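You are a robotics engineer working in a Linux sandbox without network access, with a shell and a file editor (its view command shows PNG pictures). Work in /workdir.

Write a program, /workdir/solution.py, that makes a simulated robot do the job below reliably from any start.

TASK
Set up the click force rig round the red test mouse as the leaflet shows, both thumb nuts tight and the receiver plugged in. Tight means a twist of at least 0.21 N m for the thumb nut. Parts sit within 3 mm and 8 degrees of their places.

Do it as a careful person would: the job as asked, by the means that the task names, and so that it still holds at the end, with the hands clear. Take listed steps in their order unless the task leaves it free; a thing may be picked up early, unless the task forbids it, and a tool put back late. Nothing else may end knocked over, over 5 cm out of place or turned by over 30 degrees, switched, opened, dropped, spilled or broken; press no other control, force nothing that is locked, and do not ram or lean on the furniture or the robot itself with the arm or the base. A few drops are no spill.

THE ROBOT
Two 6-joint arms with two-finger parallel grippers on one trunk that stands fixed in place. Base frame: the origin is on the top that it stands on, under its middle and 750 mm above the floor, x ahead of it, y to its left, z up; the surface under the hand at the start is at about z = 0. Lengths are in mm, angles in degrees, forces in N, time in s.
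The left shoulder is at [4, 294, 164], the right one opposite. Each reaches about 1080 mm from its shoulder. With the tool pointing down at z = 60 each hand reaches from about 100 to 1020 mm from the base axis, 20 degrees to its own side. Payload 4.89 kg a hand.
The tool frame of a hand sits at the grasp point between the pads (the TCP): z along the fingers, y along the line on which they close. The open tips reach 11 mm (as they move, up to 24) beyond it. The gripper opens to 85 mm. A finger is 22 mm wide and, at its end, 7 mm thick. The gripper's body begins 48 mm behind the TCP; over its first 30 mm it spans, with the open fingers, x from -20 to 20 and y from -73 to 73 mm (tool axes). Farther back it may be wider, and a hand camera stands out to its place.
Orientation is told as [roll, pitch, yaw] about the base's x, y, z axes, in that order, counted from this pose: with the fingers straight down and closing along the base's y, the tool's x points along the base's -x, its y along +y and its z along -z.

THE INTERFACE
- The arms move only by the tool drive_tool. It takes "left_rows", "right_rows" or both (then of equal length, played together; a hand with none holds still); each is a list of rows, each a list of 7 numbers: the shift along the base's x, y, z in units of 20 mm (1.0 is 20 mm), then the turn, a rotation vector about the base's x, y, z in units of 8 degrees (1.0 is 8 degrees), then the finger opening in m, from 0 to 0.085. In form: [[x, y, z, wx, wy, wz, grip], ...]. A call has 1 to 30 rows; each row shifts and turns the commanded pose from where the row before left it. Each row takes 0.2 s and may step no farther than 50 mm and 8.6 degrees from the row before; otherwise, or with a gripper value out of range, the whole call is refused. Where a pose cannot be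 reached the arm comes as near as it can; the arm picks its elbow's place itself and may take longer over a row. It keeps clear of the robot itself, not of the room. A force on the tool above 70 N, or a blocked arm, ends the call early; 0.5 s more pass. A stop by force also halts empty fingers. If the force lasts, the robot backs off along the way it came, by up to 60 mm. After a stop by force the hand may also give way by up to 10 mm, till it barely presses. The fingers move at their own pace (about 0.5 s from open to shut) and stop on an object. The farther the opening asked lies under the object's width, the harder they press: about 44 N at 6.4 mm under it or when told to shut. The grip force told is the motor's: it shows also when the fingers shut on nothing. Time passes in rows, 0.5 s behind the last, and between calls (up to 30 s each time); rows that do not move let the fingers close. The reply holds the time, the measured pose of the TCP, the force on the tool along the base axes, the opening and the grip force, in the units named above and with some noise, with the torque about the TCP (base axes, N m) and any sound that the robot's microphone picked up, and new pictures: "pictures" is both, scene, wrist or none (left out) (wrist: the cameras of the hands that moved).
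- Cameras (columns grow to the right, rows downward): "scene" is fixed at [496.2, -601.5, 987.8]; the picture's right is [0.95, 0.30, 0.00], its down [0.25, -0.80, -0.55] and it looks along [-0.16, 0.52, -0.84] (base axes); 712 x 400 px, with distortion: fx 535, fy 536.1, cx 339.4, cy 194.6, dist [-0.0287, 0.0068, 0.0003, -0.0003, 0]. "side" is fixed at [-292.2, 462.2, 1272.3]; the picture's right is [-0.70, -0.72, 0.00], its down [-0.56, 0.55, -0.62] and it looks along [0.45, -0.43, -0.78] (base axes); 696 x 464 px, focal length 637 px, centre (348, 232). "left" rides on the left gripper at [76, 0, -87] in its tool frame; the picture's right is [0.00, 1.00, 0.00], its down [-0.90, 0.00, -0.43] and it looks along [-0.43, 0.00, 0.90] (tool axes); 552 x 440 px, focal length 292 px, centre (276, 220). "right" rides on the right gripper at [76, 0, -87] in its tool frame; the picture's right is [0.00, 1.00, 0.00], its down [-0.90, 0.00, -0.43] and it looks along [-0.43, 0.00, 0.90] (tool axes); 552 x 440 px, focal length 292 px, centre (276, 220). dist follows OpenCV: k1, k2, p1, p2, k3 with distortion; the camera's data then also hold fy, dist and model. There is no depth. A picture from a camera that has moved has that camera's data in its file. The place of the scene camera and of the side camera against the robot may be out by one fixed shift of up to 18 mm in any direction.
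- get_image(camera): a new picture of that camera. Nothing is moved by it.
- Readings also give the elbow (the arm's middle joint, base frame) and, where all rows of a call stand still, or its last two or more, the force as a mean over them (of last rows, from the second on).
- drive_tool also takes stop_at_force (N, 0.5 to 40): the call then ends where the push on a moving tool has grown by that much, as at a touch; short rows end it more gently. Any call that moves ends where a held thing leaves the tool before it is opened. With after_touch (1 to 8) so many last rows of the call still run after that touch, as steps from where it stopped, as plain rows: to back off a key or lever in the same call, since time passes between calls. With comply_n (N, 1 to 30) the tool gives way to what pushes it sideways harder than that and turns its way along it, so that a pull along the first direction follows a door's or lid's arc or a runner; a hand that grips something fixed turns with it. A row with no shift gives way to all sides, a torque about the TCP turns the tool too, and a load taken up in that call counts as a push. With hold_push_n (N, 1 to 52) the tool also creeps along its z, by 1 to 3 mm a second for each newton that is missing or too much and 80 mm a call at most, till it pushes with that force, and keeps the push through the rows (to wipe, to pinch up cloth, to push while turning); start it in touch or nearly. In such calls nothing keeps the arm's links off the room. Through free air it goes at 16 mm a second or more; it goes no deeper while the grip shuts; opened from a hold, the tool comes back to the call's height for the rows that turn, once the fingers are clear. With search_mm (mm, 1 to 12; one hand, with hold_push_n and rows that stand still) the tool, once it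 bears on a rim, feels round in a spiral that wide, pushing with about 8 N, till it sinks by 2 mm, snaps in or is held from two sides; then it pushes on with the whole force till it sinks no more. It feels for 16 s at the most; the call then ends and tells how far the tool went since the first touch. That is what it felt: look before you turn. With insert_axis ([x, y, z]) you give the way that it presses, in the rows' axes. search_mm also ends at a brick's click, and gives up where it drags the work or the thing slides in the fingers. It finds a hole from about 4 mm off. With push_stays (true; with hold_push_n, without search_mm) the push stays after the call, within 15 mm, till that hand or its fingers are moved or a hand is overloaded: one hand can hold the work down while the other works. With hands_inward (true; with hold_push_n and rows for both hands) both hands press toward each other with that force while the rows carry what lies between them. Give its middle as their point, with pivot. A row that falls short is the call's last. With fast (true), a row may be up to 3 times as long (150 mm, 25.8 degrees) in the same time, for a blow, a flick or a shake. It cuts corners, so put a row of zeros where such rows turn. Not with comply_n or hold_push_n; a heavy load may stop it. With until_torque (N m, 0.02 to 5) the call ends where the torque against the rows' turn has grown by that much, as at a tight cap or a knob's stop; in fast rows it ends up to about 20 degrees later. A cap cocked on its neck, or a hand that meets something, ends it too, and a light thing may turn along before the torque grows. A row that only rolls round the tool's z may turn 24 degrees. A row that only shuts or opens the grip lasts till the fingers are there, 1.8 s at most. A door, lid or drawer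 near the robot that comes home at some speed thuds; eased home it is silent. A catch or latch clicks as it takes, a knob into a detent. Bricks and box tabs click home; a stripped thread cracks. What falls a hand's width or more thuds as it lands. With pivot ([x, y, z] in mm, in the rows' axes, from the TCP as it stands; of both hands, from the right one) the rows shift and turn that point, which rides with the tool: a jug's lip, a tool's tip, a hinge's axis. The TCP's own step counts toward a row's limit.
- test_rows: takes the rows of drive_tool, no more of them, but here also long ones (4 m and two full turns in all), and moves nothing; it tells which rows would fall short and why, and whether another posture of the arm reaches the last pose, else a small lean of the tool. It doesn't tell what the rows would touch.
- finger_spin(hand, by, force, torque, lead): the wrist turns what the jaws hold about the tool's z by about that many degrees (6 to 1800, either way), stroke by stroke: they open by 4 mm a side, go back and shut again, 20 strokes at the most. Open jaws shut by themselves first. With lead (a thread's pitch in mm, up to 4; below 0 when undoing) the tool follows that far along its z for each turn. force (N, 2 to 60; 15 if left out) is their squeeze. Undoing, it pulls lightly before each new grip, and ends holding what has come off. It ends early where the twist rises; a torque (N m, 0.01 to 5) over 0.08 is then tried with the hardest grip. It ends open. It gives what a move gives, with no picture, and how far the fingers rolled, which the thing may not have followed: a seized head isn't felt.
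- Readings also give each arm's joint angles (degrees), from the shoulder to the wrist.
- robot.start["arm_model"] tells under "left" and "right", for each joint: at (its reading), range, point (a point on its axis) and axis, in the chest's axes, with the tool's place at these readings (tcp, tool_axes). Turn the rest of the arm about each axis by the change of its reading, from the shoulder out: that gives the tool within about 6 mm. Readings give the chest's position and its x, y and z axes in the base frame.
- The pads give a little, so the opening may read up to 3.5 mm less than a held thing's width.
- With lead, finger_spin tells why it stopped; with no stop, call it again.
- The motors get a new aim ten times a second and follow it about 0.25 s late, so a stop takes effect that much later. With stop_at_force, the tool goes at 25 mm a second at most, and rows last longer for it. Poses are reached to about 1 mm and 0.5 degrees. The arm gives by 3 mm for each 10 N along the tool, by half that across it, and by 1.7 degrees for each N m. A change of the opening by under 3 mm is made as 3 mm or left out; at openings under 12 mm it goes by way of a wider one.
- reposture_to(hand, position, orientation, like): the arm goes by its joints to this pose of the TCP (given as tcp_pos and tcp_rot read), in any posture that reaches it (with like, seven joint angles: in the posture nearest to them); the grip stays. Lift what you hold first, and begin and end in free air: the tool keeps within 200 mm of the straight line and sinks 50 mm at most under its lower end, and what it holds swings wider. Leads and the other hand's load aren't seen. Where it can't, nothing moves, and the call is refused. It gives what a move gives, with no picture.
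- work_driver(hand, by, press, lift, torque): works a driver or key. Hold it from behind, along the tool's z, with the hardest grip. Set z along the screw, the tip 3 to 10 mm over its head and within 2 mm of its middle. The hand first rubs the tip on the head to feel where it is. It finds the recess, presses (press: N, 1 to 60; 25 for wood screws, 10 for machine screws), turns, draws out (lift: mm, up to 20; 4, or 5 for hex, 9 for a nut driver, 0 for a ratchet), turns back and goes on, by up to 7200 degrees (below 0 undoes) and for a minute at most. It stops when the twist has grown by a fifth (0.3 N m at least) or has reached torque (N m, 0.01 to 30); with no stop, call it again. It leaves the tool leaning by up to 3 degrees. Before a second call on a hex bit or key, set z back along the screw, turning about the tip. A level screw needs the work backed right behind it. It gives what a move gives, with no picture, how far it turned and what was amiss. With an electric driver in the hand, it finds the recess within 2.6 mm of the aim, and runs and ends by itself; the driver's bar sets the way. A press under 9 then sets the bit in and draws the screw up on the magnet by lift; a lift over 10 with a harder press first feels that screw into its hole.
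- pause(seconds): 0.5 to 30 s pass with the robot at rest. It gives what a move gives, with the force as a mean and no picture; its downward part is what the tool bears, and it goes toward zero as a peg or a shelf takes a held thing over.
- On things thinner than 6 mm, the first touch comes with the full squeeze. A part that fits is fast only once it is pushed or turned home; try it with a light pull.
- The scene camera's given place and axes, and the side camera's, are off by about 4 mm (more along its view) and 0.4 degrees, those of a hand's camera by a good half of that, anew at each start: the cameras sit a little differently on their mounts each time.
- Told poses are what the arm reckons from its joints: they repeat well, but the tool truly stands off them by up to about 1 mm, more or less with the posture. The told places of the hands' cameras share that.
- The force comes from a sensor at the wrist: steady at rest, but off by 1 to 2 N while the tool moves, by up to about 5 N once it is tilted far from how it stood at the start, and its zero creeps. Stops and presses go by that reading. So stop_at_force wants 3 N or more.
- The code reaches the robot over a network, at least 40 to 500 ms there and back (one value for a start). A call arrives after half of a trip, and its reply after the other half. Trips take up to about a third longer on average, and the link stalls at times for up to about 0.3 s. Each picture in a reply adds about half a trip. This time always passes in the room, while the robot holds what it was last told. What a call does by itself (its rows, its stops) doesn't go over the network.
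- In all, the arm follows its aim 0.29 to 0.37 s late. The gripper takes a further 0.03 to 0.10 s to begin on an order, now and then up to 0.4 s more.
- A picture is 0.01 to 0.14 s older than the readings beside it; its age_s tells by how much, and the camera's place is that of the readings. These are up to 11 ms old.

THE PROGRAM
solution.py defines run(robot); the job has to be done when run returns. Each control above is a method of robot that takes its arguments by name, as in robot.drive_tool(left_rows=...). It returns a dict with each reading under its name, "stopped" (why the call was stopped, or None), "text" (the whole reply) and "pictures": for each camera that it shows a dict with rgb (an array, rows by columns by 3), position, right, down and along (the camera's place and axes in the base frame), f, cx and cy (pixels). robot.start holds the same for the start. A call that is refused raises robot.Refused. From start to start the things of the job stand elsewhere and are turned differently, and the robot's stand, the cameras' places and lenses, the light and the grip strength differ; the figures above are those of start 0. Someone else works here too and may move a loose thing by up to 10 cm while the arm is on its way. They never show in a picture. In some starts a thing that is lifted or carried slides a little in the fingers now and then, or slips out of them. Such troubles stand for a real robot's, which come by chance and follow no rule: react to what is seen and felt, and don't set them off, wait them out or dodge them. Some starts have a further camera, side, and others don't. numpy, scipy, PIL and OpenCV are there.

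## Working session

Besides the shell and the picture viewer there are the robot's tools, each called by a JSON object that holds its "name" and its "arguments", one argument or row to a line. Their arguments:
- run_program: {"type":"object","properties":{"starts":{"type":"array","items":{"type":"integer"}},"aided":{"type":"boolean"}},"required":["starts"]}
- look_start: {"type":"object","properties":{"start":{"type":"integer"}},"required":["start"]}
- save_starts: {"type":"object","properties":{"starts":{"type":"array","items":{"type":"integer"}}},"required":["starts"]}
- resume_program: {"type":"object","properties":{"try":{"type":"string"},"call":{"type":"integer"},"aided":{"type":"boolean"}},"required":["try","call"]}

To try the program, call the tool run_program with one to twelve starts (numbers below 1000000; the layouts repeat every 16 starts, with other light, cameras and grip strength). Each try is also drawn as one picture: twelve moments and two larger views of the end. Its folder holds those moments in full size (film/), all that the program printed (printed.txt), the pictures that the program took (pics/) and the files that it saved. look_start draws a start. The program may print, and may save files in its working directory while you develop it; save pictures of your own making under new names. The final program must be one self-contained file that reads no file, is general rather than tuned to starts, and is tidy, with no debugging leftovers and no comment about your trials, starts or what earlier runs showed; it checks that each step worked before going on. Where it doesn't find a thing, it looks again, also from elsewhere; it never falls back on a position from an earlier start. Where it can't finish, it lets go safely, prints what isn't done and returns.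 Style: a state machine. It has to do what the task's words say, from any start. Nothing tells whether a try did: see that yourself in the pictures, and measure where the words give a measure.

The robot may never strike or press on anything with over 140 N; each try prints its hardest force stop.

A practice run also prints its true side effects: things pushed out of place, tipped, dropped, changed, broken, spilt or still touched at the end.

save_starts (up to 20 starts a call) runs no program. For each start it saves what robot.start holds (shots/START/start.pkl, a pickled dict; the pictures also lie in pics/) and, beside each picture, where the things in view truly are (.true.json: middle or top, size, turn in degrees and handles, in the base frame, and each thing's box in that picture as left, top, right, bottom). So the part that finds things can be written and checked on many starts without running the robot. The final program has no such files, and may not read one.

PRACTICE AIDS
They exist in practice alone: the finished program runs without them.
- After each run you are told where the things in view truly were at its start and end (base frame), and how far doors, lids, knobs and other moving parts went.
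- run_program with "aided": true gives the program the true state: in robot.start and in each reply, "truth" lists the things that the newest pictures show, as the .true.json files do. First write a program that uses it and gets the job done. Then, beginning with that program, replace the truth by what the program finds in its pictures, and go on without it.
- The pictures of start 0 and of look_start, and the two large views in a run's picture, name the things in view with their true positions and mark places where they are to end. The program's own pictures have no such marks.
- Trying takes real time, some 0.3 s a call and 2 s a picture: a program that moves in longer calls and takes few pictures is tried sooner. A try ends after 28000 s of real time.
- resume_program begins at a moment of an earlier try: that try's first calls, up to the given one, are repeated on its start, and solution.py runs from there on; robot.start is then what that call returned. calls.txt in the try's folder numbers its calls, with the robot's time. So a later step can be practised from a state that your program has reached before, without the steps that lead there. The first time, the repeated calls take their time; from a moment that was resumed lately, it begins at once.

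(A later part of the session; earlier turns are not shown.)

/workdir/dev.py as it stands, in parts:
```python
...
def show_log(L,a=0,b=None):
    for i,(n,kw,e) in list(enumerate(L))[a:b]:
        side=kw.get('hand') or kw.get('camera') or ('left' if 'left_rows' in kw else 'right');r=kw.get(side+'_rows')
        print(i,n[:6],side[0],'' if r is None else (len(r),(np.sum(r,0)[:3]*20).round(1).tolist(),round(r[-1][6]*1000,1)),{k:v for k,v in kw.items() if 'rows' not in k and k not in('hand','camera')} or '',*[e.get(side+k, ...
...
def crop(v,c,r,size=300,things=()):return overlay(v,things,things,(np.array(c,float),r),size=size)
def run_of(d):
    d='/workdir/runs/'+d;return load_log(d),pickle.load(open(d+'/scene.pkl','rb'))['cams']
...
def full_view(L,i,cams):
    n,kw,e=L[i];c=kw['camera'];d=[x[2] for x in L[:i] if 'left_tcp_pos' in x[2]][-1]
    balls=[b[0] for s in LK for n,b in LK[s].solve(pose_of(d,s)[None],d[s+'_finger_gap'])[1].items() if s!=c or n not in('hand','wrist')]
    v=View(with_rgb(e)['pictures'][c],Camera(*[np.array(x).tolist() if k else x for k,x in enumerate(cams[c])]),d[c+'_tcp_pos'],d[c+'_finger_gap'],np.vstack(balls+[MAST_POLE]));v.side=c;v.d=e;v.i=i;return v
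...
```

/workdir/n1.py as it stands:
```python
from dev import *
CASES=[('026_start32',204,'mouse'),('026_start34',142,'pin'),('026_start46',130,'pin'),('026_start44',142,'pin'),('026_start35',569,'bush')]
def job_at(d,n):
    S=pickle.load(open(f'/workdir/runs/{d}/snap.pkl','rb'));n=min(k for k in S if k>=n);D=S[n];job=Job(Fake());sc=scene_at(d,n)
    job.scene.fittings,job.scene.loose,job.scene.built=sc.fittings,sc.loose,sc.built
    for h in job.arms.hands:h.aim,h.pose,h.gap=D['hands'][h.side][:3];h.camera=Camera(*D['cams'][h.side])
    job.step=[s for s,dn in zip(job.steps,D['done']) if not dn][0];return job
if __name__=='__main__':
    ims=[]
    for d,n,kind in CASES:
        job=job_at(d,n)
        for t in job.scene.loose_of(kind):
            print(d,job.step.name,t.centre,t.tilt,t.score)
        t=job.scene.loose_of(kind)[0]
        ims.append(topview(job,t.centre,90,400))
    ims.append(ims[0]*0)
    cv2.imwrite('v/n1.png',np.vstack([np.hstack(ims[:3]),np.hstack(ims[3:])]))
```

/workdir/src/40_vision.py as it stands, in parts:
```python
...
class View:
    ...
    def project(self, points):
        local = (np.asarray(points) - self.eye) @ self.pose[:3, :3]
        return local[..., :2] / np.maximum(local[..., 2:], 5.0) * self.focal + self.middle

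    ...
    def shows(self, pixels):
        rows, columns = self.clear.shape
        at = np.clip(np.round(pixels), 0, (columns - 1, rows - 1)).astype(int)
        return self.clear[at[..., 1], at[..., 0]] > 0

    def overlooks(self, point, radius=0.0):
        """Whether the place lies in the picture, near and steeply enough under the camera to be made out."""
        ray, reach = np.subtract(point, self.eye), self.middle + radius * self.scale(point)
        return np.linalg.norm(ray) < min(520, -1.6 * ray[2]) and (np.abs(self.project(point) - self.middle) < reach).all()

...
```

{"name": "run_program", "arguments": {
  "starts": [48,49,50,51,52,53,54,55,57,61,63,58],
  "aided": true
}}

```text
start 48: the program ran to its end; ended at 2300 s after 1011 calls; force stops 0; side effects: none; picture: runs/035_start48/film.png
truly, at the start (base frame, mm): locating pin middle [357.0, 187.0, 14.0], turned -51.0 degrees; locating pin middle [359.0, 269.0, 14.0], turned 97.0 degrees; locating pin middle [357.0, 119.0, 14.0], turned -136.0 degrees; locating pin middle [231.0, -179.0, 14.0], turned -77.0 degrees; red test mouse middle [416.0, 35.0, 16.0], turned -90.0 degrees; guide bridge middle [409.0, -414.0, 6.0], turned -148.0 degrees; spacer middle [108.0, 45.0, 20.0], turned 165.0 degrees; guide bush middle [342.0, 316.0, 10.0], turned -45.0 degrees; plunger middle [135.0, -60.0, 8.0], turned 147.0 degrees; ring weight middle [170.0, -155.0, 9.0], turned 152.0 degrees; spacer middle [202.0, 45.0, 20.0], turned 65.0 degrees; guide bush middle [233.0, -100.0, 10.0], turned -131.0 degrees; plunger middle [360.0, -282.0, 8.0], turned 119.0 degrees; ring weight middle [283.0, -317.0, 9.0], turned -82.0 degrees; red receiver middle [260.0, -238.0, 26.0],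 turned -89.0 degrees; thumb nut middle [244.0, -46.0, 8.0], turned 11.0 degrees
truly, at the end (base frame, mm): locating pin middle [402.0, -156.0, 19.0], turned -96.0 degrees; locating pin middle [312.0, -101.0, 19.0], turned 96.0 degrees; locating pin middle [402.0, -103.0, 19.0], turned -153.0 degrees; locating pin middle [312.0, -158.0, 19.0], turned -73.0 degrees; red test mouse middle [358.0, -128.0, 30.0], turned -92.0 degrees; guide bridge middle [384.0, -130.0, 60.0], turned -90.0 degrees; spacer middle [385.0, -208.0, 34.0], turned -8.0 degrees; guide bush middle [385.0, -145.0, 65.0], turned -142.0 degrees; plunger middle [386.0, -145.0, 74.0], turned -134.0 degrees; ring weight middle [385.0, -114.0, 93.0], turned -180.0 degrees; spacer middle [385.0, -51.0, 34.0], turned 64.0 degrees; guide bush middle [385.0, -114.0, 65.0], turned 112.0 degrees; plunger middle [385.0, -114.0, 75.0], turned 88.0 degrees; ring weight middle [387.0, -145.0, 93.0], turned -112.0 degrees; red receiver middle [322.0, -208.0, 38.0], turned -90.0 degrees; thumb nut middle [385.0, -208.0, 73.0], turned 73.0 degrees
The rig is set up.
1011 calls real 2748 cpu 300

start 49: the program ran to its end; ended at 2583 s after 1105 calls; force stops 0; side effects: none; picture: runs/035_start49/film.png
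truly, at the start (base frame, mm): locating pin middle [542.0, 189.0, 14.0], turned 64.0 degrees; locating pin middle [487.0, 369.0, 14.0], turned 83.0 degrees; locating pin middle [348.0, 163.0, 14.0], turned -44.0 degrees; locating pin middle [481.0, 8.0, 14.0], turned -85.0 degrees; red test mouse middle [401.0, 69.0, 16.0], turned -68.0 degrees; guide bridge middle [167.0, -419.0, 6.0], turned -70.0 degrees; spacer middle [599.0, 223.0, 20.0], turned 47.0 degrees; guide bush middle [323.0, 331.0, 10.0], turned 91.0 degrees; plunger middle [191.0, 231.0, 8.0], turned -74.0 degrees; ring weight middle [285.0, -414.0, 9.0], turned -106.0 degrees; spacer middle [289.0, 285.0, 20.0], turned -98.0 degrees; guide bush middle [227.0, -22.0, 10.0], turned 123.0 degrees; plunger middle [157.0, -41.0, 8.0], turned -177.0 degrees; ring weight middle [185.0, -221.0, 9.0], turned -4.0 degrees; red receiver middle [292.0, -229.0, 26.0], turned -72.0 degrees; thumb nut middle [386.0, -314.0, 8.0], turned 83.0 degrees
truly, at the end (base frame, mm): locating pin middle [312.0, -108.0, 19.0], turned -115.0 degrees; locating pin middle [312.0, -52.0, 19.0], turned 81.0 degrees; locating pin middle [402.0, -106.0, 19.0], turned -104.0 degrees; locating pin middle [401.0, -53.0, 19.0], turned -84.0 degrees; red test mouse middle [358.0, -80.0, 30.0], turned -90.0 degrees; guide bridge middle [384.0, -80.0, 60.0], turned 90.0 degrees; spacer middle [385.0, -158.0, 34.0], turned -9.0 degrees; guide bush middle [385.0, -65.0, 65.0], turned 93.0 degrees; plunger middle [385.0, -65.0, 75.0], turned 88.0 degrees; ring weight middle [285.0, -414.0, 9.0], turned -106.0 degrees; spacer middle [385.0, -2.0, 34.0], turned -99.0 degrees; guide bush middle [383.0, -95.0, 65.0], turned -156.0 degrees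; plunger middle [377.0, -71.0, 78.0], turned 172.0 degrees; ring weight middle [185.0, -221.0, 9.0], turned -4.0 degrees; red receiver middle [322.0, -158.0, 37.0], turned 90.0 degrees; thumb nut middle [385.0, -2.0, 73.0], turned 34.0 degrees
Not done: plunger 2, weight 1, weight 2
1105 calls real 3179 cpu 473

start 50: the program ran to its end; ended at 2627 s after 1068 calls; force stops 0; side effects: none; picture: runs/035_start50/film.png
truly, at the start (base frame, mm): locating pin middle [49.0, 215.0, 14.0], turned -43.0 degrees; locating pin middle [398.0, 358.0, 14.0], turned -57.0 degrees; locating pin middle [98.0, 129.0, 14.0], turned -65.0 degrees; locating pin middle [323.0, 255.0, 14.0], turned 157.0 degrees; red test mouse middle [412.0, 187.0, 16.0], turned 2.0 degrees; guide bridge middle [506.0, -399.0, 6.0], turned 67.0 degrees; spacer middle [427.0, -1.0, 20.0], turned -135.0 degrees; guide bush middle [218.0, 107.0, 10.0], turned 19.0 degrees; plunger middle [157.0, 62.0, 8.0], turned -164.0 degrees; ring weight middle [320.0, -201.0, 9.0], turned 108.0 degrees; spacer middle [307.0, 93.0, 20.0], turned -117.0 degrees; guide bush middle [235.0, 361.0, 10.0], turned -173.0 degrees; plunger middle [523.0, 277.0, 8.0], turned -66.0 degrees; ring weight middle [145.0, -9.0, 9.0], turned 11.0 degrees; red receiver middle [193.0, -165.0, 26.0], turned -74.0 degrees; thumb nut middle [184.0, -339.0, 8.0], turned -76.0 degrees
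truly, at the end (base frame, mm): locating pin middle [262.0, -58.0, 19.0], turned 54.0 degrees; locating pin middle [352.0, -56.0, 19.0], turned -126.0 degrees; locating pin middle [352.0, -3.0, 19.0], turned 157.0 degrees; red test mouse middle [308.0, -30.0, 30.0], turned -90.0 degrees; guide bridge middle [334.0, -30.0, 60.0], turned 90.0 degrees; spacer middle [335.0, 48.0, 34.0], turned -144.0 degrees; guide bush middle [334.0, -45.0, 65.0], turned 9.0 degrees; plunger middle [335.0, -14.0, 75.0], turned 105.0 degrees; ring weight middle [320.0, -201.0, 9.0], turned 108.0 degrees; spacer middle [335.0, -108.0, 34.0], turned -101.0 degrees; guide bush middle [335.0, -15.0, 65.0], turned -164.0 degrees; plunger middle [283.0, -76.0, 22.0], turned 84.0 degrees; ring weight middle [145.0, -9.0, 9.0], turned 11.0 degrees; red receiver middle [272.0, -108.0, 37.0], turned -90.0 degrees; thumb nut middle [335.0, 48.0, 73.0], turned -91.0 degrees; thumb nut middle [335.0, -108.0, 73.0], turned 31.0 degrees
Not done: plunger 2, weight 1, weight 2
1068 calls real 3124 cpu 544

start 51: the program ran to its end; ended at 2198 s after 1025 calls; force stops 0; side effects: none; picture: runs/035_start51/film.png
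truly, at the start (base frame, mm): locating pin middle [441.0, 106.0, 14.0], turned -110.0 degrees; locating pin middle [423.0, 313.0, 14.0], turned 7.0 degrees; locating pin middle [141.0, 76.0, 14.0], turned -21.0 degrees; locating pin middle [131.0, 214.0, 14.0], turned 89.0 degrees; red test mouse middle [363.0, 68.0, 16.0], turned 82.0 degrees; guide bridge middle [424.0, -275.0, 6.0], turned -79.0 degrees; spacer middle [145.0, 167.0, 20.0], turned -1.0 degrees; guide bush middle [158.0, 249.0, 10.0], turned 37.0 degrees; plunger middle [70.0, 151.0, 8.0], turned 32.0 degrees; ring weight middle [255.0, -424.0, 9.0], turned 77.0 degrees; spacer middle [378.0, 158.0, 20.0], turned -152.0 degrees; guide bush middle [268.0, 337.0, 10.0], turned 81.0 degrees; plunger middle [167.0, -146.0, 8.0], turned -53.0 degrees; ring weight middle [362.0, -314.0, 9.0], turned -75.0 degrees; red receiver middle [278.0, -293.0, 26.0], turned -73.0 degrees; thumb nut middle [507.0, -312.0, 8.0], turned 109.0 degrees
truly, at the end (base frame, mm): locating pin middle [352.0, -106.0, 19.0], turned -17.0 degrees; locating pin middle [352.0, -53.0, 19.0], turned -8.0 degrees; locating pin middle [262.0, -52.0, 19.0], turned -21.0 degrees; locating pin middle [262.0, -108.0, 19.0], turned 89.0 degrees; red test mouse middle [308.0, -80.0, 30.0], turned -90.0 degrees; guide bridge middle [334.0, -80.0, 60.0], turned -90.0 degrees; spacer middle [335.0, -1.0, 34.0], turned -21.0 degrees; guide bush middle [335.0, -95.0, 65.0], turned 86.0 degrees; plunger middle [335.0, -96.0, 75.0], turned 26.0 degrees; ring weight middle [336.0, -96.0, 93.0], turned 52.0 degrees; spacer middle [335.0, -158.0, 34.0], turned 37.0 degrees; guide bush middle [335.0, -65.0, 65.0], turned 83.0 degrees;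 plunger middle [335.0, -65.0, 74.0], turned 53.0 degrees; ring weight middle [335.0, -65.0, 93.0], turned -70.0 degrees; red receiver middle [272.0, -158.0, 37.0], turned -90.0 degrees; thumb nut middle [335.0, -2.0, 73.0], turned 85.0 degrees
The rig is set up.
1025 calls real 2645 cpu 376

start 52: the program ran to its end; ended at 2233 s after 948 calls; force stops 0; side effects: none; picture: runs/035_start52/film.png
truly, at the start (base frame, mm): locating pin middle [152.0, -21.0, 14.0], turned 67.0 degrees; locating pin middle [480.0, 53.0, 14.0], turned -12.0 degrees; locating pin middle [381.0, 160.0, 14.0], turned 86.0 degrees; locating pin middle [472.0, -114.0, 14.0], turned -132.0 degrees; red test mouse middle [564.0, 242.0, 16.0], turned 88.0 degrees; guide bridge middle [472.0, -268.0, 6.0], turned 91.0 degrees; spacer middle [147.0, 275.0, 20.0], turned 139.0 degrees; guide bush middle [169.0, 66.0, 10.0], turned -162.0 degrees; plunger middle [437.0, 122.0, 8.0], turned -80.0 degrees; ring weight middle [575.0, -381.0, 9.0], turned -80.0 degrees; spacer middle [402.0, 200.0, 20.0], turned 118.0 degrees; guide bush middle [207.0, -85.0, 10.0], turned 180.0 degrees; plunger middle [337.0, 326.0, 8.0], turned 100.0 degrees; ring weight middle [357.0, -402.0, 9.0], turned 141.0 degrees; red receiver middle [340.0, -246.0, 26.0], turned -65.0 degrees; thumb nut middle [202.0, -139.0, 8.0], turned 77.0 degrees
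truly, at the end (base frame, mm): locating pin middle [313.0, -52.0, 19.0], turned 67.0 degrees; locating pin middle [402.0, -53.0, 19.0], turned -27.0 degrees; locating pin middle [401.0, -107.0, 19.0], turned 86.0 degrees; locating pin middle [313.0, -107.0, 19.0], turned 65.0 degrees; red test mouse middle [358.0, -79.0, 30.0], turned -90.0 degrees; guide bridge middle [384.0, -79.0, 60.0], turned 90.0 degrees; spacer middle [385.0, -158.0, 34.0], turned -146.0 degrees; guide bush middle [385.0, -64.0, 65.0], turned -157.0 degrees; plunger middle [386.0, -64.0, 74.0], turned 125.0 degrees; ring weight middle [386.0, -96.0, 93.0], turned 58.0 degrees; spacer middle [385.0, -2.0, 34.0], turned 117.0 degrees; guide bush middle [385.0, -95.0, 65.0], turned 66.0 degrees; plunger middle [385.0, -96.0, 75.0], turned 140.0 degrees; ring weight middle [387.0, -64.0, 93.0], turned 157.0 degrees; red receiver middle [322.0, -158.0, 38.0], turned -89.0 degrees; thumb nut middle [385.0, -158.0, 73.0], turned 43.0 degrees
The rig is set up.
948 calls real 2420 cpu 314

start 53: the program ran to its end; ended at 2056 s after 953 calls; force stops 0; side effects: none; picture: runs/035_start53/film.png
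truly, at the start (base frame, mm): locating pin middle [459.0, 211.0, 14.0], turned -10.0 degrees; locating pin middle [353.0, 72.0, 14.0], turned 105.0 degrees; locating pin middle [253.0, -25.0, 14.0], turned -175.0 degrees; locating pin middle [191.0, -2.0, 14.0], turned 80.0 degrees; red test mouse middle [425.0, 117.0, 16.0], turned -155.0 degrees; guide bridge middle [442.0, -374.0, 6.0], turned -146.0 degrees; spacer middle [399.0, 273.0, 20.0], turned 37.0 degrees; guide bush middle [400.0, 209.0, 10.0], turned -55.0 degrees; plunger middle [365.0, 346.0, 8.0], turned 49.0 degrees; ring weight middle [209.0, -367.0, 9.0], turned 138.0 degrees; spacer middle [112.0, 44.0, 20.0], turned 170.0 degrees; guide bush middle [205.0, 136.0, 10.0], turned -2.0 degrees; plunger middle [248.0, -137.0, 8.0], turned 55.0 degrees; ring weight middle [288.0, -311.0, 9.0], turned -147.0 degrees; red receiver middle [206.0, -219.0, 26.0], turned -95.0 degrees; thumb nut middle [427.0, -261.0, 8.0], turned 117.0 degrees
truly, at the end (base frame, mm): locating pin middle [402.0, -54.0, 19.0], turned -25.0 degrees; locating pin middle [312.0, -108.0, 19.0], turned 49.0 degrees; locating pin middle [312.0, -52.0, 19.0], turned -177.0 degrees; locating pin middle [402.0, -106.0, 19.0], turned 50.0 degrees; red test mouse middle [358.0, -80.0, 30.0], turned -90.0 degrees; guide bridge middle [384.0, -80.0, 60.0], turned -90.0 degrees; spacer middle [385.0, -157.0, 34.0], turned -142.0 degrees; guide bush middle [385.0, -96.0, 65.0], turned -13.0 degrees; plunger middle [385.0, -96.0, 74.0], turned -151.0 degrees; ring weight middle [385.0, -64.0, 93.0], turned 166.0 degrees; spacer middle [385.0, -2.0, 34.0], turned 158.0 degrees; guide bush middle [385.0, -65.0, 65.0], turned -33.0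 degrees; plunger middle [385.0, -65.0, 74.0], turned 114.0 degrees; ring weight middle [385.0, -96.0, 93.0], turned -172.0 degrees; red receiver middle [322.0, -158.0, 37.0], turned 91.0 degrees; thumb nut middle [385.0, -2.0, 73.0], turned 165.0 degrees
The rig is set up.
953 calls real 2492 cpu 285

start 54: the program ran to its end; ended at 642 s after 218 calls; force stops 0; side effects: none; picture: runs/035_start54/film.png
truly, at the start (base frame, mm): locating pin middle [190.0, 158.0, 14.0], turned -31.0 degrees; locating pin middle [49.0, 61.0, 14.0], turned -22.0 degrees; locating pin middle [43.0, 123.0, 14.0], turned 29.0 degrees; locating pin middle [390.0, 90.0, 14.0], turned 106.0 degrees; red test mouse middle [224.0, 452.0, 16.0], turned -127.0 degrees; guide bridge middle [354.0, -259.0, 6.0], turned -70.0 degrees; spacer middle [500.0, 266.0, 20.0], turned 178.0 degrees; guide bush middle [333.0, 208.0, 10.0], turned 139.0 degrees; plunger middle [127.0, 86.0, 8.0], turned -91.0 degrees; ring weight middle [-1.0, -75.0, 9.0], turned 112.0 degrees; spacer middle [368.0, 406.0, 20.0], turned 67.0 degrees; guide bush middle [155.0, 13.0, 10.0], turned 10.0 degrees; plunger middle [330.0, 299.0, 8.0], turned 169.0 degrees; ring weight middle [154.0, -102.0, 9.0], turned 155.0 degrees; red receiver middle [236.0, -214.0, 26.0], turned -61.0 degrees; thumb nut middle [79.0, -302.0, 8.0], turned -22.0 degrees
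truly, at the end (base frame, mm): locating pin middle [301.0, 47.0, 19.0], turned -31.0 degrees; locating pin middle [19.0, 62.0, 6.0], turned -93.0 degrees; locating pin middle [212.0, 48.0, 19.0], turned 29.0 degrees; locating pin middle [302.0, -6.0, 19.0], turned 105.0 degrees; red test mouse middle [224.0, 452.0, 16.0], turned -127.0 degrees; guide bridge middle [354.0, -259.0, 6.0], turned -70.0 degrees; spacer middle [500.0, 266.0, 20.0], turned 178.0 degrees; guide bush middle [333.0, 208.0, 10.0], turned 139.0 degrees; plunger middle [127.0, 86.0, 8.0], turned -91.0 degrees; ring weight middle [-1.0, -75.0, 9.0], turned 112.0 degrees; spacer middle [368.0, 406.0, 20.0], turned 67.0 degrees; guide bush middle [155.0, 13.0, 10.0], turned 10.0 degrees; plunger middle [330.0, 299.0, 8.0], turned 169.0 degrees; ring weight middle [154.0, -102.0, 9.0], turned 155.0 degrees; red receiver middle [236.0, -214.0, 26.0], turned -61.0 degrees; thumb nut middle [79.0, -302.0, 8.0], turned -22.0 degrees
Not done: locating pin 4, receiver, mouse, spacer 1, spacer 2, bridge, thumb nut 1, thumb nut 2, bush 1, bush 2, plunger 1, plunger 2, weight 1, weight 2
218 calls real 1050 cpu 227

start 55: the program ran to its end; ended at 1915 s after 727 calls; force stops 0; side effects: none; picture: runs/035_start55/film.png
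truly, at the start (base frame, mm): locating pin middle [191.0, 141.0, 14.0], turned -21.0 degrees; locating pin middle [218.0, 60.0, 14.0], turned 124.0 degrees; locating pin middle [479.0, -84.0, 14.0], turned -115.0 degrees; locating pin middle [101.0, 147.0, 14.0], turned -4.0 degrees; red test mouse middle [227.0, 344.0, 16.0], turned -120.0 degrees; guide bridge middle [566.0, -427.0, 6.0], turned 90.0 degrees; spacer middle [405.0, 107.0, 20.0], turned -14.0 degrees; guide bush middle [310.0, 44.0, 10.0], turned 53.0 degrees; plunger middle [392.0, 54.0, 8.0], turned -77.0 degrees; ring weight middle [254.0, -278.0, 9.0], turned -72.0 degrees; spacer middle [479.0, 106.0, 20.0], turned 84.0 degrees; guide bush middle [225.0, 10.0, 10.0], turned -126.0 degrees; plunger middle [120.0, 10.0, 8.0], turned 77.0 degrees; ring weight middle [422.0, -272.0, 9.0], turned -136.0 degrees; red receiver middle [244.0, -126.0, 26.0], turned -120.0 degrees; thumb nut middle [106.0, -275.0, 8.0], turned 65.0 degrees
truly, at the end (base frame, mm): locating pin middle [402.0, -106.0, 19.0], turned -67.0 degrees; locating pin middle [312.0, -108.0, 19.0], turned 120.0 degrees; locating pin middle [402.0, -53.0, 19.0], turned -131.0 degrees; locating pin middle [313.0, -52.0, 19.0], turned 167.0 degrees; red test mouse middle [358.0, -80.0, 30.0], turned -90.0 degrees; guide bridge middle [385.0, -80.0, 60.0], turned 90.0 degrees; spacer middle [385.0, -3.0, 34.0], turned -14.0 degrees; guide bush middle [302.0, -124.0, 24.0], turned 42.0 degrees; plunger middle [392.0, 54.0, 8.0], turned -77.0 degrees; ring weight middle [254.0, -278.0, 9.0], turned -72.0 degrees; spacer middle [385.0, -158.0, 34.0], turned 98.0 degrees; guide bush middle [384.0, -65.0, 65.0], turned -98.0 degrees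; plunger middle [120.0, 10.0, 8.0], turned 77.0 degrees; ring weight middle [421.0, -272.0, 9.0], turned -135.0 degrees; red receiver middle [322.0, -158.0, 38.0], turned -90.0 degrees; thumb nut middle [385.0, -2.0, 73.0], turned 147.0 degrees
Not done: bush 2, plunger 1, plunger 2, weight 1, weight 2
727 calls real 2181 cpu 364

start 57: the program ran to its end; ended at 1487 s after 656 calls; force stops 0; side effects: none; picture: runs/035_start57/film.png
truly, at the start (base frame, mm): locating pin middle [86.0, 126.0, 14.0], turned 5.0 degrees; locating pin middle [401.0, 314.0, 14.0], turned -11.0 degrees; locating pin middle [177.0, 95.0, 14.0], turned -54.0 degrees; locating pin middle [343.0, 299.0, 14.0], turned -33.0 degrees; red test mouse middle [363.0, 221.0, 16.0], turned -179.0 degrees; guide bridge middle [268.0, -298.0, 6.0], turned 15.0 degrees; spacer middle [283.0, 156.0, 20.0], turned -167.0 degrees; guide bush middle [227.0, 425.0, 10.0], turned -10.0 degrees; plunger middle [195.0, 51.0, 8.0], turned -69.0 degrees; ring weight middle [418.0, -4.0, 9.0], turned 86.0 degrees; spacer middle [268.0, 426.0, 20.0], turned 100.0 degrees; guide bush middle [13.0, 207.0, 10.0], turned -106.0 degrees; plunger middle [175.0, -46.0, 8.0], turned 77.0 degrees; ring weight middle [416.0, -232.0, 9.0], turned -97.0 degrees; red receiver middle [343.0, -138.0, 26.0], turned -83.0 degrees; thumb nut middle [209.0, -124.0, 8.0], turned -113.0 degrees
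truly, at the end (base frame, mm): locating pin middle [263.0, -8.0, 19.0], turned 6.0 degrees; locating pin middle [352.0, -6.0, 19.0], turned -25.0 degrees; locating pin middle [262.0, 48.0, 19.0], turned -53.0 degrees; locating pin middle [352.0, 47.0, 19.0], turned -33.0 degrees; red test mouse middle [308.0, 20.0, 30.0], turned -90.0 degrees; guide bridge middle [334.0, 20.0, 60.0], turned -90.0 degrees; spacer middle [335.0, -58.0, 34.0], turned -166.0 degrees; guide bush middle [335.0, 36.0, 65.0], turned -15.0 degrees; plunger middle [335.0, 4.0, 75.0], turned 159.0 degrees; ring weight middle [335.0, 4.0, 93.0], turned 158.0 degrees; spacer middle [335.0, 98.0, 34.0], turned 87.0 degrees; guide bush middle [335.0, 5.0, 65.0], turned -159.0 degrees; plunger middle [335.0, 36.0, 74.0], turned 145.0 degrees; ring weight middle [335.0, 36.0, 93.0], turned -66.0 degrees; red receiver middle [272.0, -58.0, 38.0], turned -90.0 degrees; thumb nut middle [335.0, 98.0, 73.0], turned -129.0 degrees
The rig is set up.
656 calls real 1727 cpu 154

start 61: the program ran to its end; ended at 1937 s after 892 calls; force stops 0; side effects: none; picture: runs/035_start61/film.png
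truly, at the start (base frame, mm): locating pin middle [198.0, 246.0, 14.0], turned 31.0 degrees; locating pin middle [449.0, 288.0, 14.0], turned 82.0 degrees; locating pin middle [234.0, 131.0, 14.0], turned 170.0 degrees; locating pin middle [125.0, 225.0, 14.0], turned -32.0 degrees; red test mouse middle [448.0, 220.0, 16.0], turned 82.0 degrees; guide bridge middle [398.0, -158.0, 6.0], turned -4.0 degrees; spacer middle [58.0, 253.0, 20.0], turned -35.0 degrees; guide bush middle [198.0, -30.0, 10.0], turned 61.0 degrees; plunger middle [542.0, 317.0, 8.0], turned 109.0 degrees; ring weight middle [499.0, -285.0, 9.0], turned -56.0 degrees; spacer middle [451.0, 83.0, 20.0], turned 149.0 degrees; guide bush middle [440.0, 457.0, 10.0], turned -18.0 degrees; plunger middle [407.0, 392.0, 8.0], turned 76.0 degrees; ring weight middle [482.0, -41.0, 9.0], turned 134.0 degrees; red receiver middle [210.0, -122.0, 26.0], turned -68.0 degrees; thumb nut middle [504.0, -363.0, 8.0], turned 128.0 degrees
truly, at the end (base frame, mm): locating pin middle [312.0, -8.0, 19.0], turned -15.0 degrees; locating pin middle [402.0, 47.0, 19.0], turned 67.0 degrees; locating pin middle [401.0, -7.0, 19.0], turned 113.0 degrees; locating pin middle [312.0, 48.0, 19.0], turned 14.0 degrees; red test mouse middle [358.0, 19.0, 30.0], turned -90.0 degrees; guide bridge middle [384.0, 20.0, 60.0], turned 90.0 degrees; spacer middle [386.0, 98.0, 34.0], turned -36.0 degrees; guide bush middle [385.0, 5.0, 65.0], turned 158.0 degrees; plunger middle [385.0, 36.0, 74.0], turned 85.0 degrees; ring weight middle [385.0, 4.0, 93.0], turned 76.0 degrees; spacer middle [385.0, -58.0, 34.0], turned 150.0 degrees; guide bush middle [385.0, 36.0, 65.0], turned -112.0 degrees; plunger middle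 [385.0, 4.0, 75.0], turned -177.0 degrees; ring weight middle [385.0, 37.0, 93.0], turned 47.0 degrees; red receiver middle [322.0, -58.0, 38.0], turned -90.0 degrees; thumb nut middle [385.0, -58.0, 73.0], turned -2.0 degrees
The rig is set up.
892 calls real 2204 cpu 234

start 63: the program ran to its end; ended at 1552 s after 652 calls; force stops 0; side effects: none; picture: runs/035_start63/film.png
truly, at the start (base frame, mm): locating pin middle [536.0, 252.0, 14.0], turned 40.0 degrees; locating pin middle [233.0, -107.0, 14.0], turned -18.0 degrees; locating pin middle [166.0, -71.0, 14.0], turned -23.0 degrees; locating pin middle [556.0, 211.0, 14.0], turned -59.0 degrees; red test mouse middle [416.0, 134.0, 16.0], turned -15.0 degrees; guide bridge middle [568.0, -396.0, 6.0], turned -27.0 degrees; spacer middle [389.0, 291.0, 20.0], turned 48.0 degrees; guide bush middle [98.0, 64.0, 10.0], turned -5.0 degrees; plunger middle [170.0, -223.0, 8.0], turned -6.0 degrees; ring weight middle [232.0, -169.0, 9.0], turned 167.0 degrees; spacer middle [306.0, 332.0, 20.0], turned -88.0 degrees; guide bush middle [212.0, -6.0, 10.0], turned -91.0 degrees; plunger middle [173.0, 157.0, 8.0], turned 84.0 degrees; ring weight middle [450.0, -194.0, 9.0], turned 17.0 degrees; red receiver middle [236.0, -265.0, 26.0], turned -81.0 degrees; thumb nut middle [356.0, -246.0, 8.0], turned -142.0 degrees
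truly, at the end (base frame, mm): locating pin middle [313.0, -108.0, 19.0], turned 40.0 degrees; locating pin middle [402.0, -106.0, 19.0], turned -18.0 degrees; locating pin middle [313.0, -52.0, 19.0], turned -22.0 degrees; locating pin middle [402.0, -53.0, 19.0], turned -180.0 degrees; red test mouse middle [358.0, -80.0, 30.0], turned -89.0 degrees; guide bridge middle [384.0, -80.0, 60.0], turned 90.0 degrees; spacer middle [385.0, -158.0, 34.0], turned 173.0 degrees; guide bush middle [385.0, -65.0, 65.0], turned -12.0 degrees; plunger middle [385.0, -96.0, 74.0], turned 156.0 degrees; ring weight middle [385.0, -96.0, 93.0], turned 151.0 degrees; spacer middle [386.0, -2.0, 34.0], turned -90.0 degrees; guide bush middle [385.0, -96.0, 65.0], turned -77.0 degrees; plunger middle [385.0, -65.0, 75.0], turned 97.0 degrees; ring weight middle [385.0, -65.0, 93.0], turned -12.0 degrees; red receiver middle [322.0, -158.0, 38.0], turned -90.0 degrees; thumb nut middle [385.0, -2.0, 73.0], turned -164.0 degrees
The rig is set up.
652 calls real 1743 cpu 147

start 58: the program ran to its end; ended at 2124 s after 972 calls; force stops 0; side effects: none; picture: runs/035_start58/film.png
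truly, at the start (base frame, mm): locating pin middle [278.0, 329.0, 14.0], turned 101.0 degrees; locating pin middle [404.0, 111.0, 14.0], turned -102.0 degrees; locating pin middle [335.0, 352.0, 14.0], turned 99.0 degrees; locating pin middle [342.0, 106.0, 14.0], turned -165.0 degrees; red test mouse middle [160.0, -101.0, 16.0], turned 54.0 degrees; guide bridge middle [442.0, -371.0, 6.0], turned -77.0 degrees; spacer middle [444.0, 271.0, 20.0], turned -163.0 degrees; guide bush middle [171.0, 306.0, 10.0], turned 96.0 degrees; plunger middle [110.0, 138.0, 8.0], turned 3.0 degrees; ring weight middle [349.0, -323.0, 9.0], turned -161.0 degrees; spacer middle [206.0, 127.0, 20.0], turned 110.0 degrees; guide bush middle [229.0, -48.0, 10.0], turned -110.0 degrees; plunger middle [181.0, 20.0, 8.0], turned 25.0 degrees; ring weight middle [359.0, -433.0, 9.0], turned -112.0 degrees; red receiver middle [340.0, -250.0, 26.0], turned -68.0 degrees; thumb nut middle [595.0, -291.0, 8.0], turned -13.0 degrees
truly, at the end (base frame, mm): locating pin middle [401.0, -4.0, 19.0], turned 101.0 degrees; locating pin middle [401.0, -56.0, 19.0], turned -101.0 degrees; locating pin middle [312.0, -2.0, 19.0], turned 99.0 degrees; locating pin middle [312.0, -58.0, 19.0], turned -171.0 degrees; red test mouse middle [357.0, -30.0, 30.0], turned -90.0 degrees; guide bridge middle [384.0, -30.0, 60.0], turned -90.0 degrees; spacer middle [385.0, 48.0, 34.0], turned -142.0 degrees; guide bush middle [385.0, -15.0, 65.0], turned 83.0 degrees; plunger middle [386.0, -16.0, 74.0], turned -130.0 degrees; ring weight middle [385.0, -46.0, 93.0], turned -10.0 degrees; spacer middle [385.0, -108.0, 34.0], turned 111.0 degrees; guide bush middle [385.0, -45.0, 65.0], turned -59.0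 degrees; plunger middle [385.0, -46.0, 74.0], turned 87.0 degrees; ring weight middle [387.0, -16.0, 93.0], turned -111.0 degrees; red receiver middle [322.0, -108.0, 38.0], turned 91.0 degrees; thumb nut middle [385.0, -108.0, 73.0], turned -50.0 degrees
The rig is set up.
972 calls real 2422 cpu 301
```

```bash
cd /workdir; export OMP_NUM_THREADS=1; grep -c DROP runs/035*/notes.txt | cut -c15- | tr '\n' ' '; echo; cat runs/035*/notes.txt | grep TROUBLE | cut -d' ' -f3- | sed 's/row [0-9]*//' | cut -c1-90| sort | uniq -c | sort -rn; cat runs/035*/notes.txt | grep -c "RES.*ok"; cat runs/035*/notes.txt | grep "RES.*BAD" | cut -c1-120; for s in 49 50 54 55; do echo == $s; tac runs/035_start$s/notes.txt | sed '/DROP/q' | tac | grep -E "DROP|plan|shut|TROUBLE|search|down |propped.*\[|adjust" | cut -c1-110 | head -16; done
```

```text
48/notes.txt:9 49/notes.txt:8 50/notes.txt:7 51/notes.txt:11 52/notes.txt:9 53/notes.txt:10 54/notes.txt:1 55/notes.txt:5 57/notes.txt:2 58/notes.txt:10 61/notes.txt:8 63/notes.txt:3 
     83 test drop
     10 the fingers met something on their way down
      8 the fingers did not close on the part
      6 the part has slid in the fingers
      4 the part does not come up
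      4 the bush 1 does not show in its place
      3 the part is no longer where it was seen
      3 the left arm stopped on its way: stopped in  (left hand): the held thing left the tool; th
      2 there is no room to take the part
      2 the bush 2 does not show in its place
      1 the right arm stopped on its way: stopped in  (right hand): the held thing left the tool; 
      1 something is in the way on the bench
16
== 49
758  DROP enter plunger [368. -70. 162.] 191,231,8/-74/81 379,-77,78/-177/90
758 TROUBLE test drop
775  plan right [190.98 231.31   7.86] [159.29 222.98  28.34] [-44.84   0.    55.97] True 7.34 20.0
778  plan right [190.08 231.07   7.86] [158.27 223.23  28.34] [-44.84   0.    55.97] True 6.68 20.0
784  shut 6.0 6 [ 0.06 -0.75 -0.44] [-0.72 -1.04  0.3 ] 37.7
791 TROUBLE the bush 1 does not show in its place
798 TROUBLE the bush 1 does not show in its place
805 TROUBLE the part has slid in the fingers
808 TROUBLE the right arm stopped on its way: stopped in row 8 (right hand): the held thing left the tool; the
816 search
820  propped 1 [437.99 235.2    9.8 ] 79.01 0.62
820  plan right [438.11 235.34   7.86] [435.25 201.5   28.03] [39.89  0.   60.8 ] True 6.09 20.0
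824  plan right [437.54 235.94   7.86] [434.92 202.07  28.03] [39.89  0.   60.8 ] True 5.99 20.0
830  shut 6.0 6 [0.68 0.42 0.07] [-1.14 -1.77 -0.95] 36.5
844  down False [-0.13  0.15  0.86] [-1.6 -2.2  1.2]
850 search
== 50
770  DROP enter plunger [327. -60. 161.] 336,-14,75/105/4 320,-42,75/-178/32
770 TROUBLE test drop
787 adjust
792 TROUBLE the fingers met something on their way down
810 adjust
815  shut 6.1 6 [-0.2  -0.46  2.53] [-0.8  -0.4   7.89] 27.4
819  down False [-0.2   0.15 -0.05] [-0.2  0.   0.2]
835 adjust
840  shut 6.1 6 [ 0.5  -0.82  2.25] [-0.51 -0.7   4.12] 26.9
844  down False [ 0.24  0.11 -0.84] [-0.4 -0.4 -0.4]
860 search
864 search
876  propped 39 [283.57 -75.89  21.64] 80.47 0.69
885  propped 137 [283.64 -75.73  22.29] 79.87 0.68
889  propped 28 [283.68 -75.75  22.54] 79.44 0.7
895  propped 8 [284.59 -75.8   21.93] 94.37 0.76
== 54
101  DROP lift pin [106.  60.  97.] 301,47,19/-31/0 19,62,6/-93/90 43,123,14/29/0 302,-6,19/105/0
101 TROUBLE test drop
104  plan left [ 44.42 122.24  14.25] [ 44.42 122.24  36.  ] [ 0.  0. 36.] True 2.38 26.0
113  shut 11.9 12 [ 0.61 -0.42 -0.1 ] [-0.62  0.44  0.34] 29.6
126  down False [-0.44  0.04 -0.58] [-0.2  0.1  0.6]
132  plan right [19.7  62.45  6.  ] [20.18 72.34 26.51] [ -7.5  -14.25  21.5 ] False 10.86 42.5
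140 TROUBLE the fingers met something on their way down
144  plan right [19.99 61.58  6.  ] [20.82 71.45 26.51] [ -7.5  -14.25  21.5 ] False 9.77 42.5
150 TROUBLE the fingers met something on their way down
154  plan right [19.88 61.84  6.  ] [28.48 71.17 25.84] [-11.8  -11.16  16.5 ] False 13.07 35.0
156 TROUBLE there is no room to take the part
160  plan right [19.47 61.39  6.  ] [28.21 70.59 25.84] [-11.97 -10.78  16.32] False 13.8 35.0
162 TROUBLE there is no room to take the part
166  plan right [19.49 61.56  6.  ] [28.22 70.76 25.84] [-11.97 -10.78  16.32] False 13.44 35.0
170 TROUBLE the fingers met something on their way down
174  plan right [19.33 61.41  6.  ] [20.68 65.57 27.53] [11.26 13.22 18.76] False 11.75 38.0
== 55
462  DROP carry bush [386. -94. 125.] 302,-124,24/42/180 384,-65,65/-98/0
462 TROUBLE test drop
479 search
607 search
639  propped 19 [ 301.19 -124.1    22.76] 178.55 0.69
```

```bash
cd /workdir; export OMP_NUM_THREADS=1; cat > n9.py <<'E'
from n1 import *
rows=[]
for d,a,c,r in (('035_start49',850,(377,-71,78),60),('035_start50',864,(283,-76,22),60),('035_start54',132,(19,62,6),90),('035_start55',470,(302,-124,24),50)):
    L,C=run_of(d);ims=[]
    for i in range(a,len(L)):
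        if L[i][0]=='get_image' and len(ims)<5:
            v=full_view(L,i,C)
            if v.overlooks(np.array(c,float)) and v.shows(v.project(np.array(c,float))):ims.append(crop(v,c,r,280))
    while len(ims)<5:ims.append(ims[0]*0)
    rows.append(np.hstack(ims))
cv2.imwrite('v/n9.png',np.vstack(rows))
L,C=run_of('035_start54');show_log(L,139,141);show_log(L,170,171)
E
python n9.py | cut -c1-330
```

```text
139 drive_ r (1, [0.0, -1.0, 0.0], np.float64(42.5))  [20.1, 71.1, 72.6] [-0.4, 45.1, 86.7] [-2.0, -0.5, 0.1] 42.9 0.1  
140 drive_ r (12, [-0.0, 0.0, -46.0], np.float64(42.5)) {'stop_at_force': 8} [20.0, 71.4, 60.6] [-0.4, 45.1, 86.7] [-1.3, -0.5, 0.6] 42.9 0.0  
170 drive_ r (12, [0.1, -0.1, -46.0], np.float64(35.0)) {'stop_at_force': 8} [27.5, 70.4, 63.7] [-0.4, 46.8, 47.0] [-1.3, 0.4, 0.4] 34.6 0.1  
```

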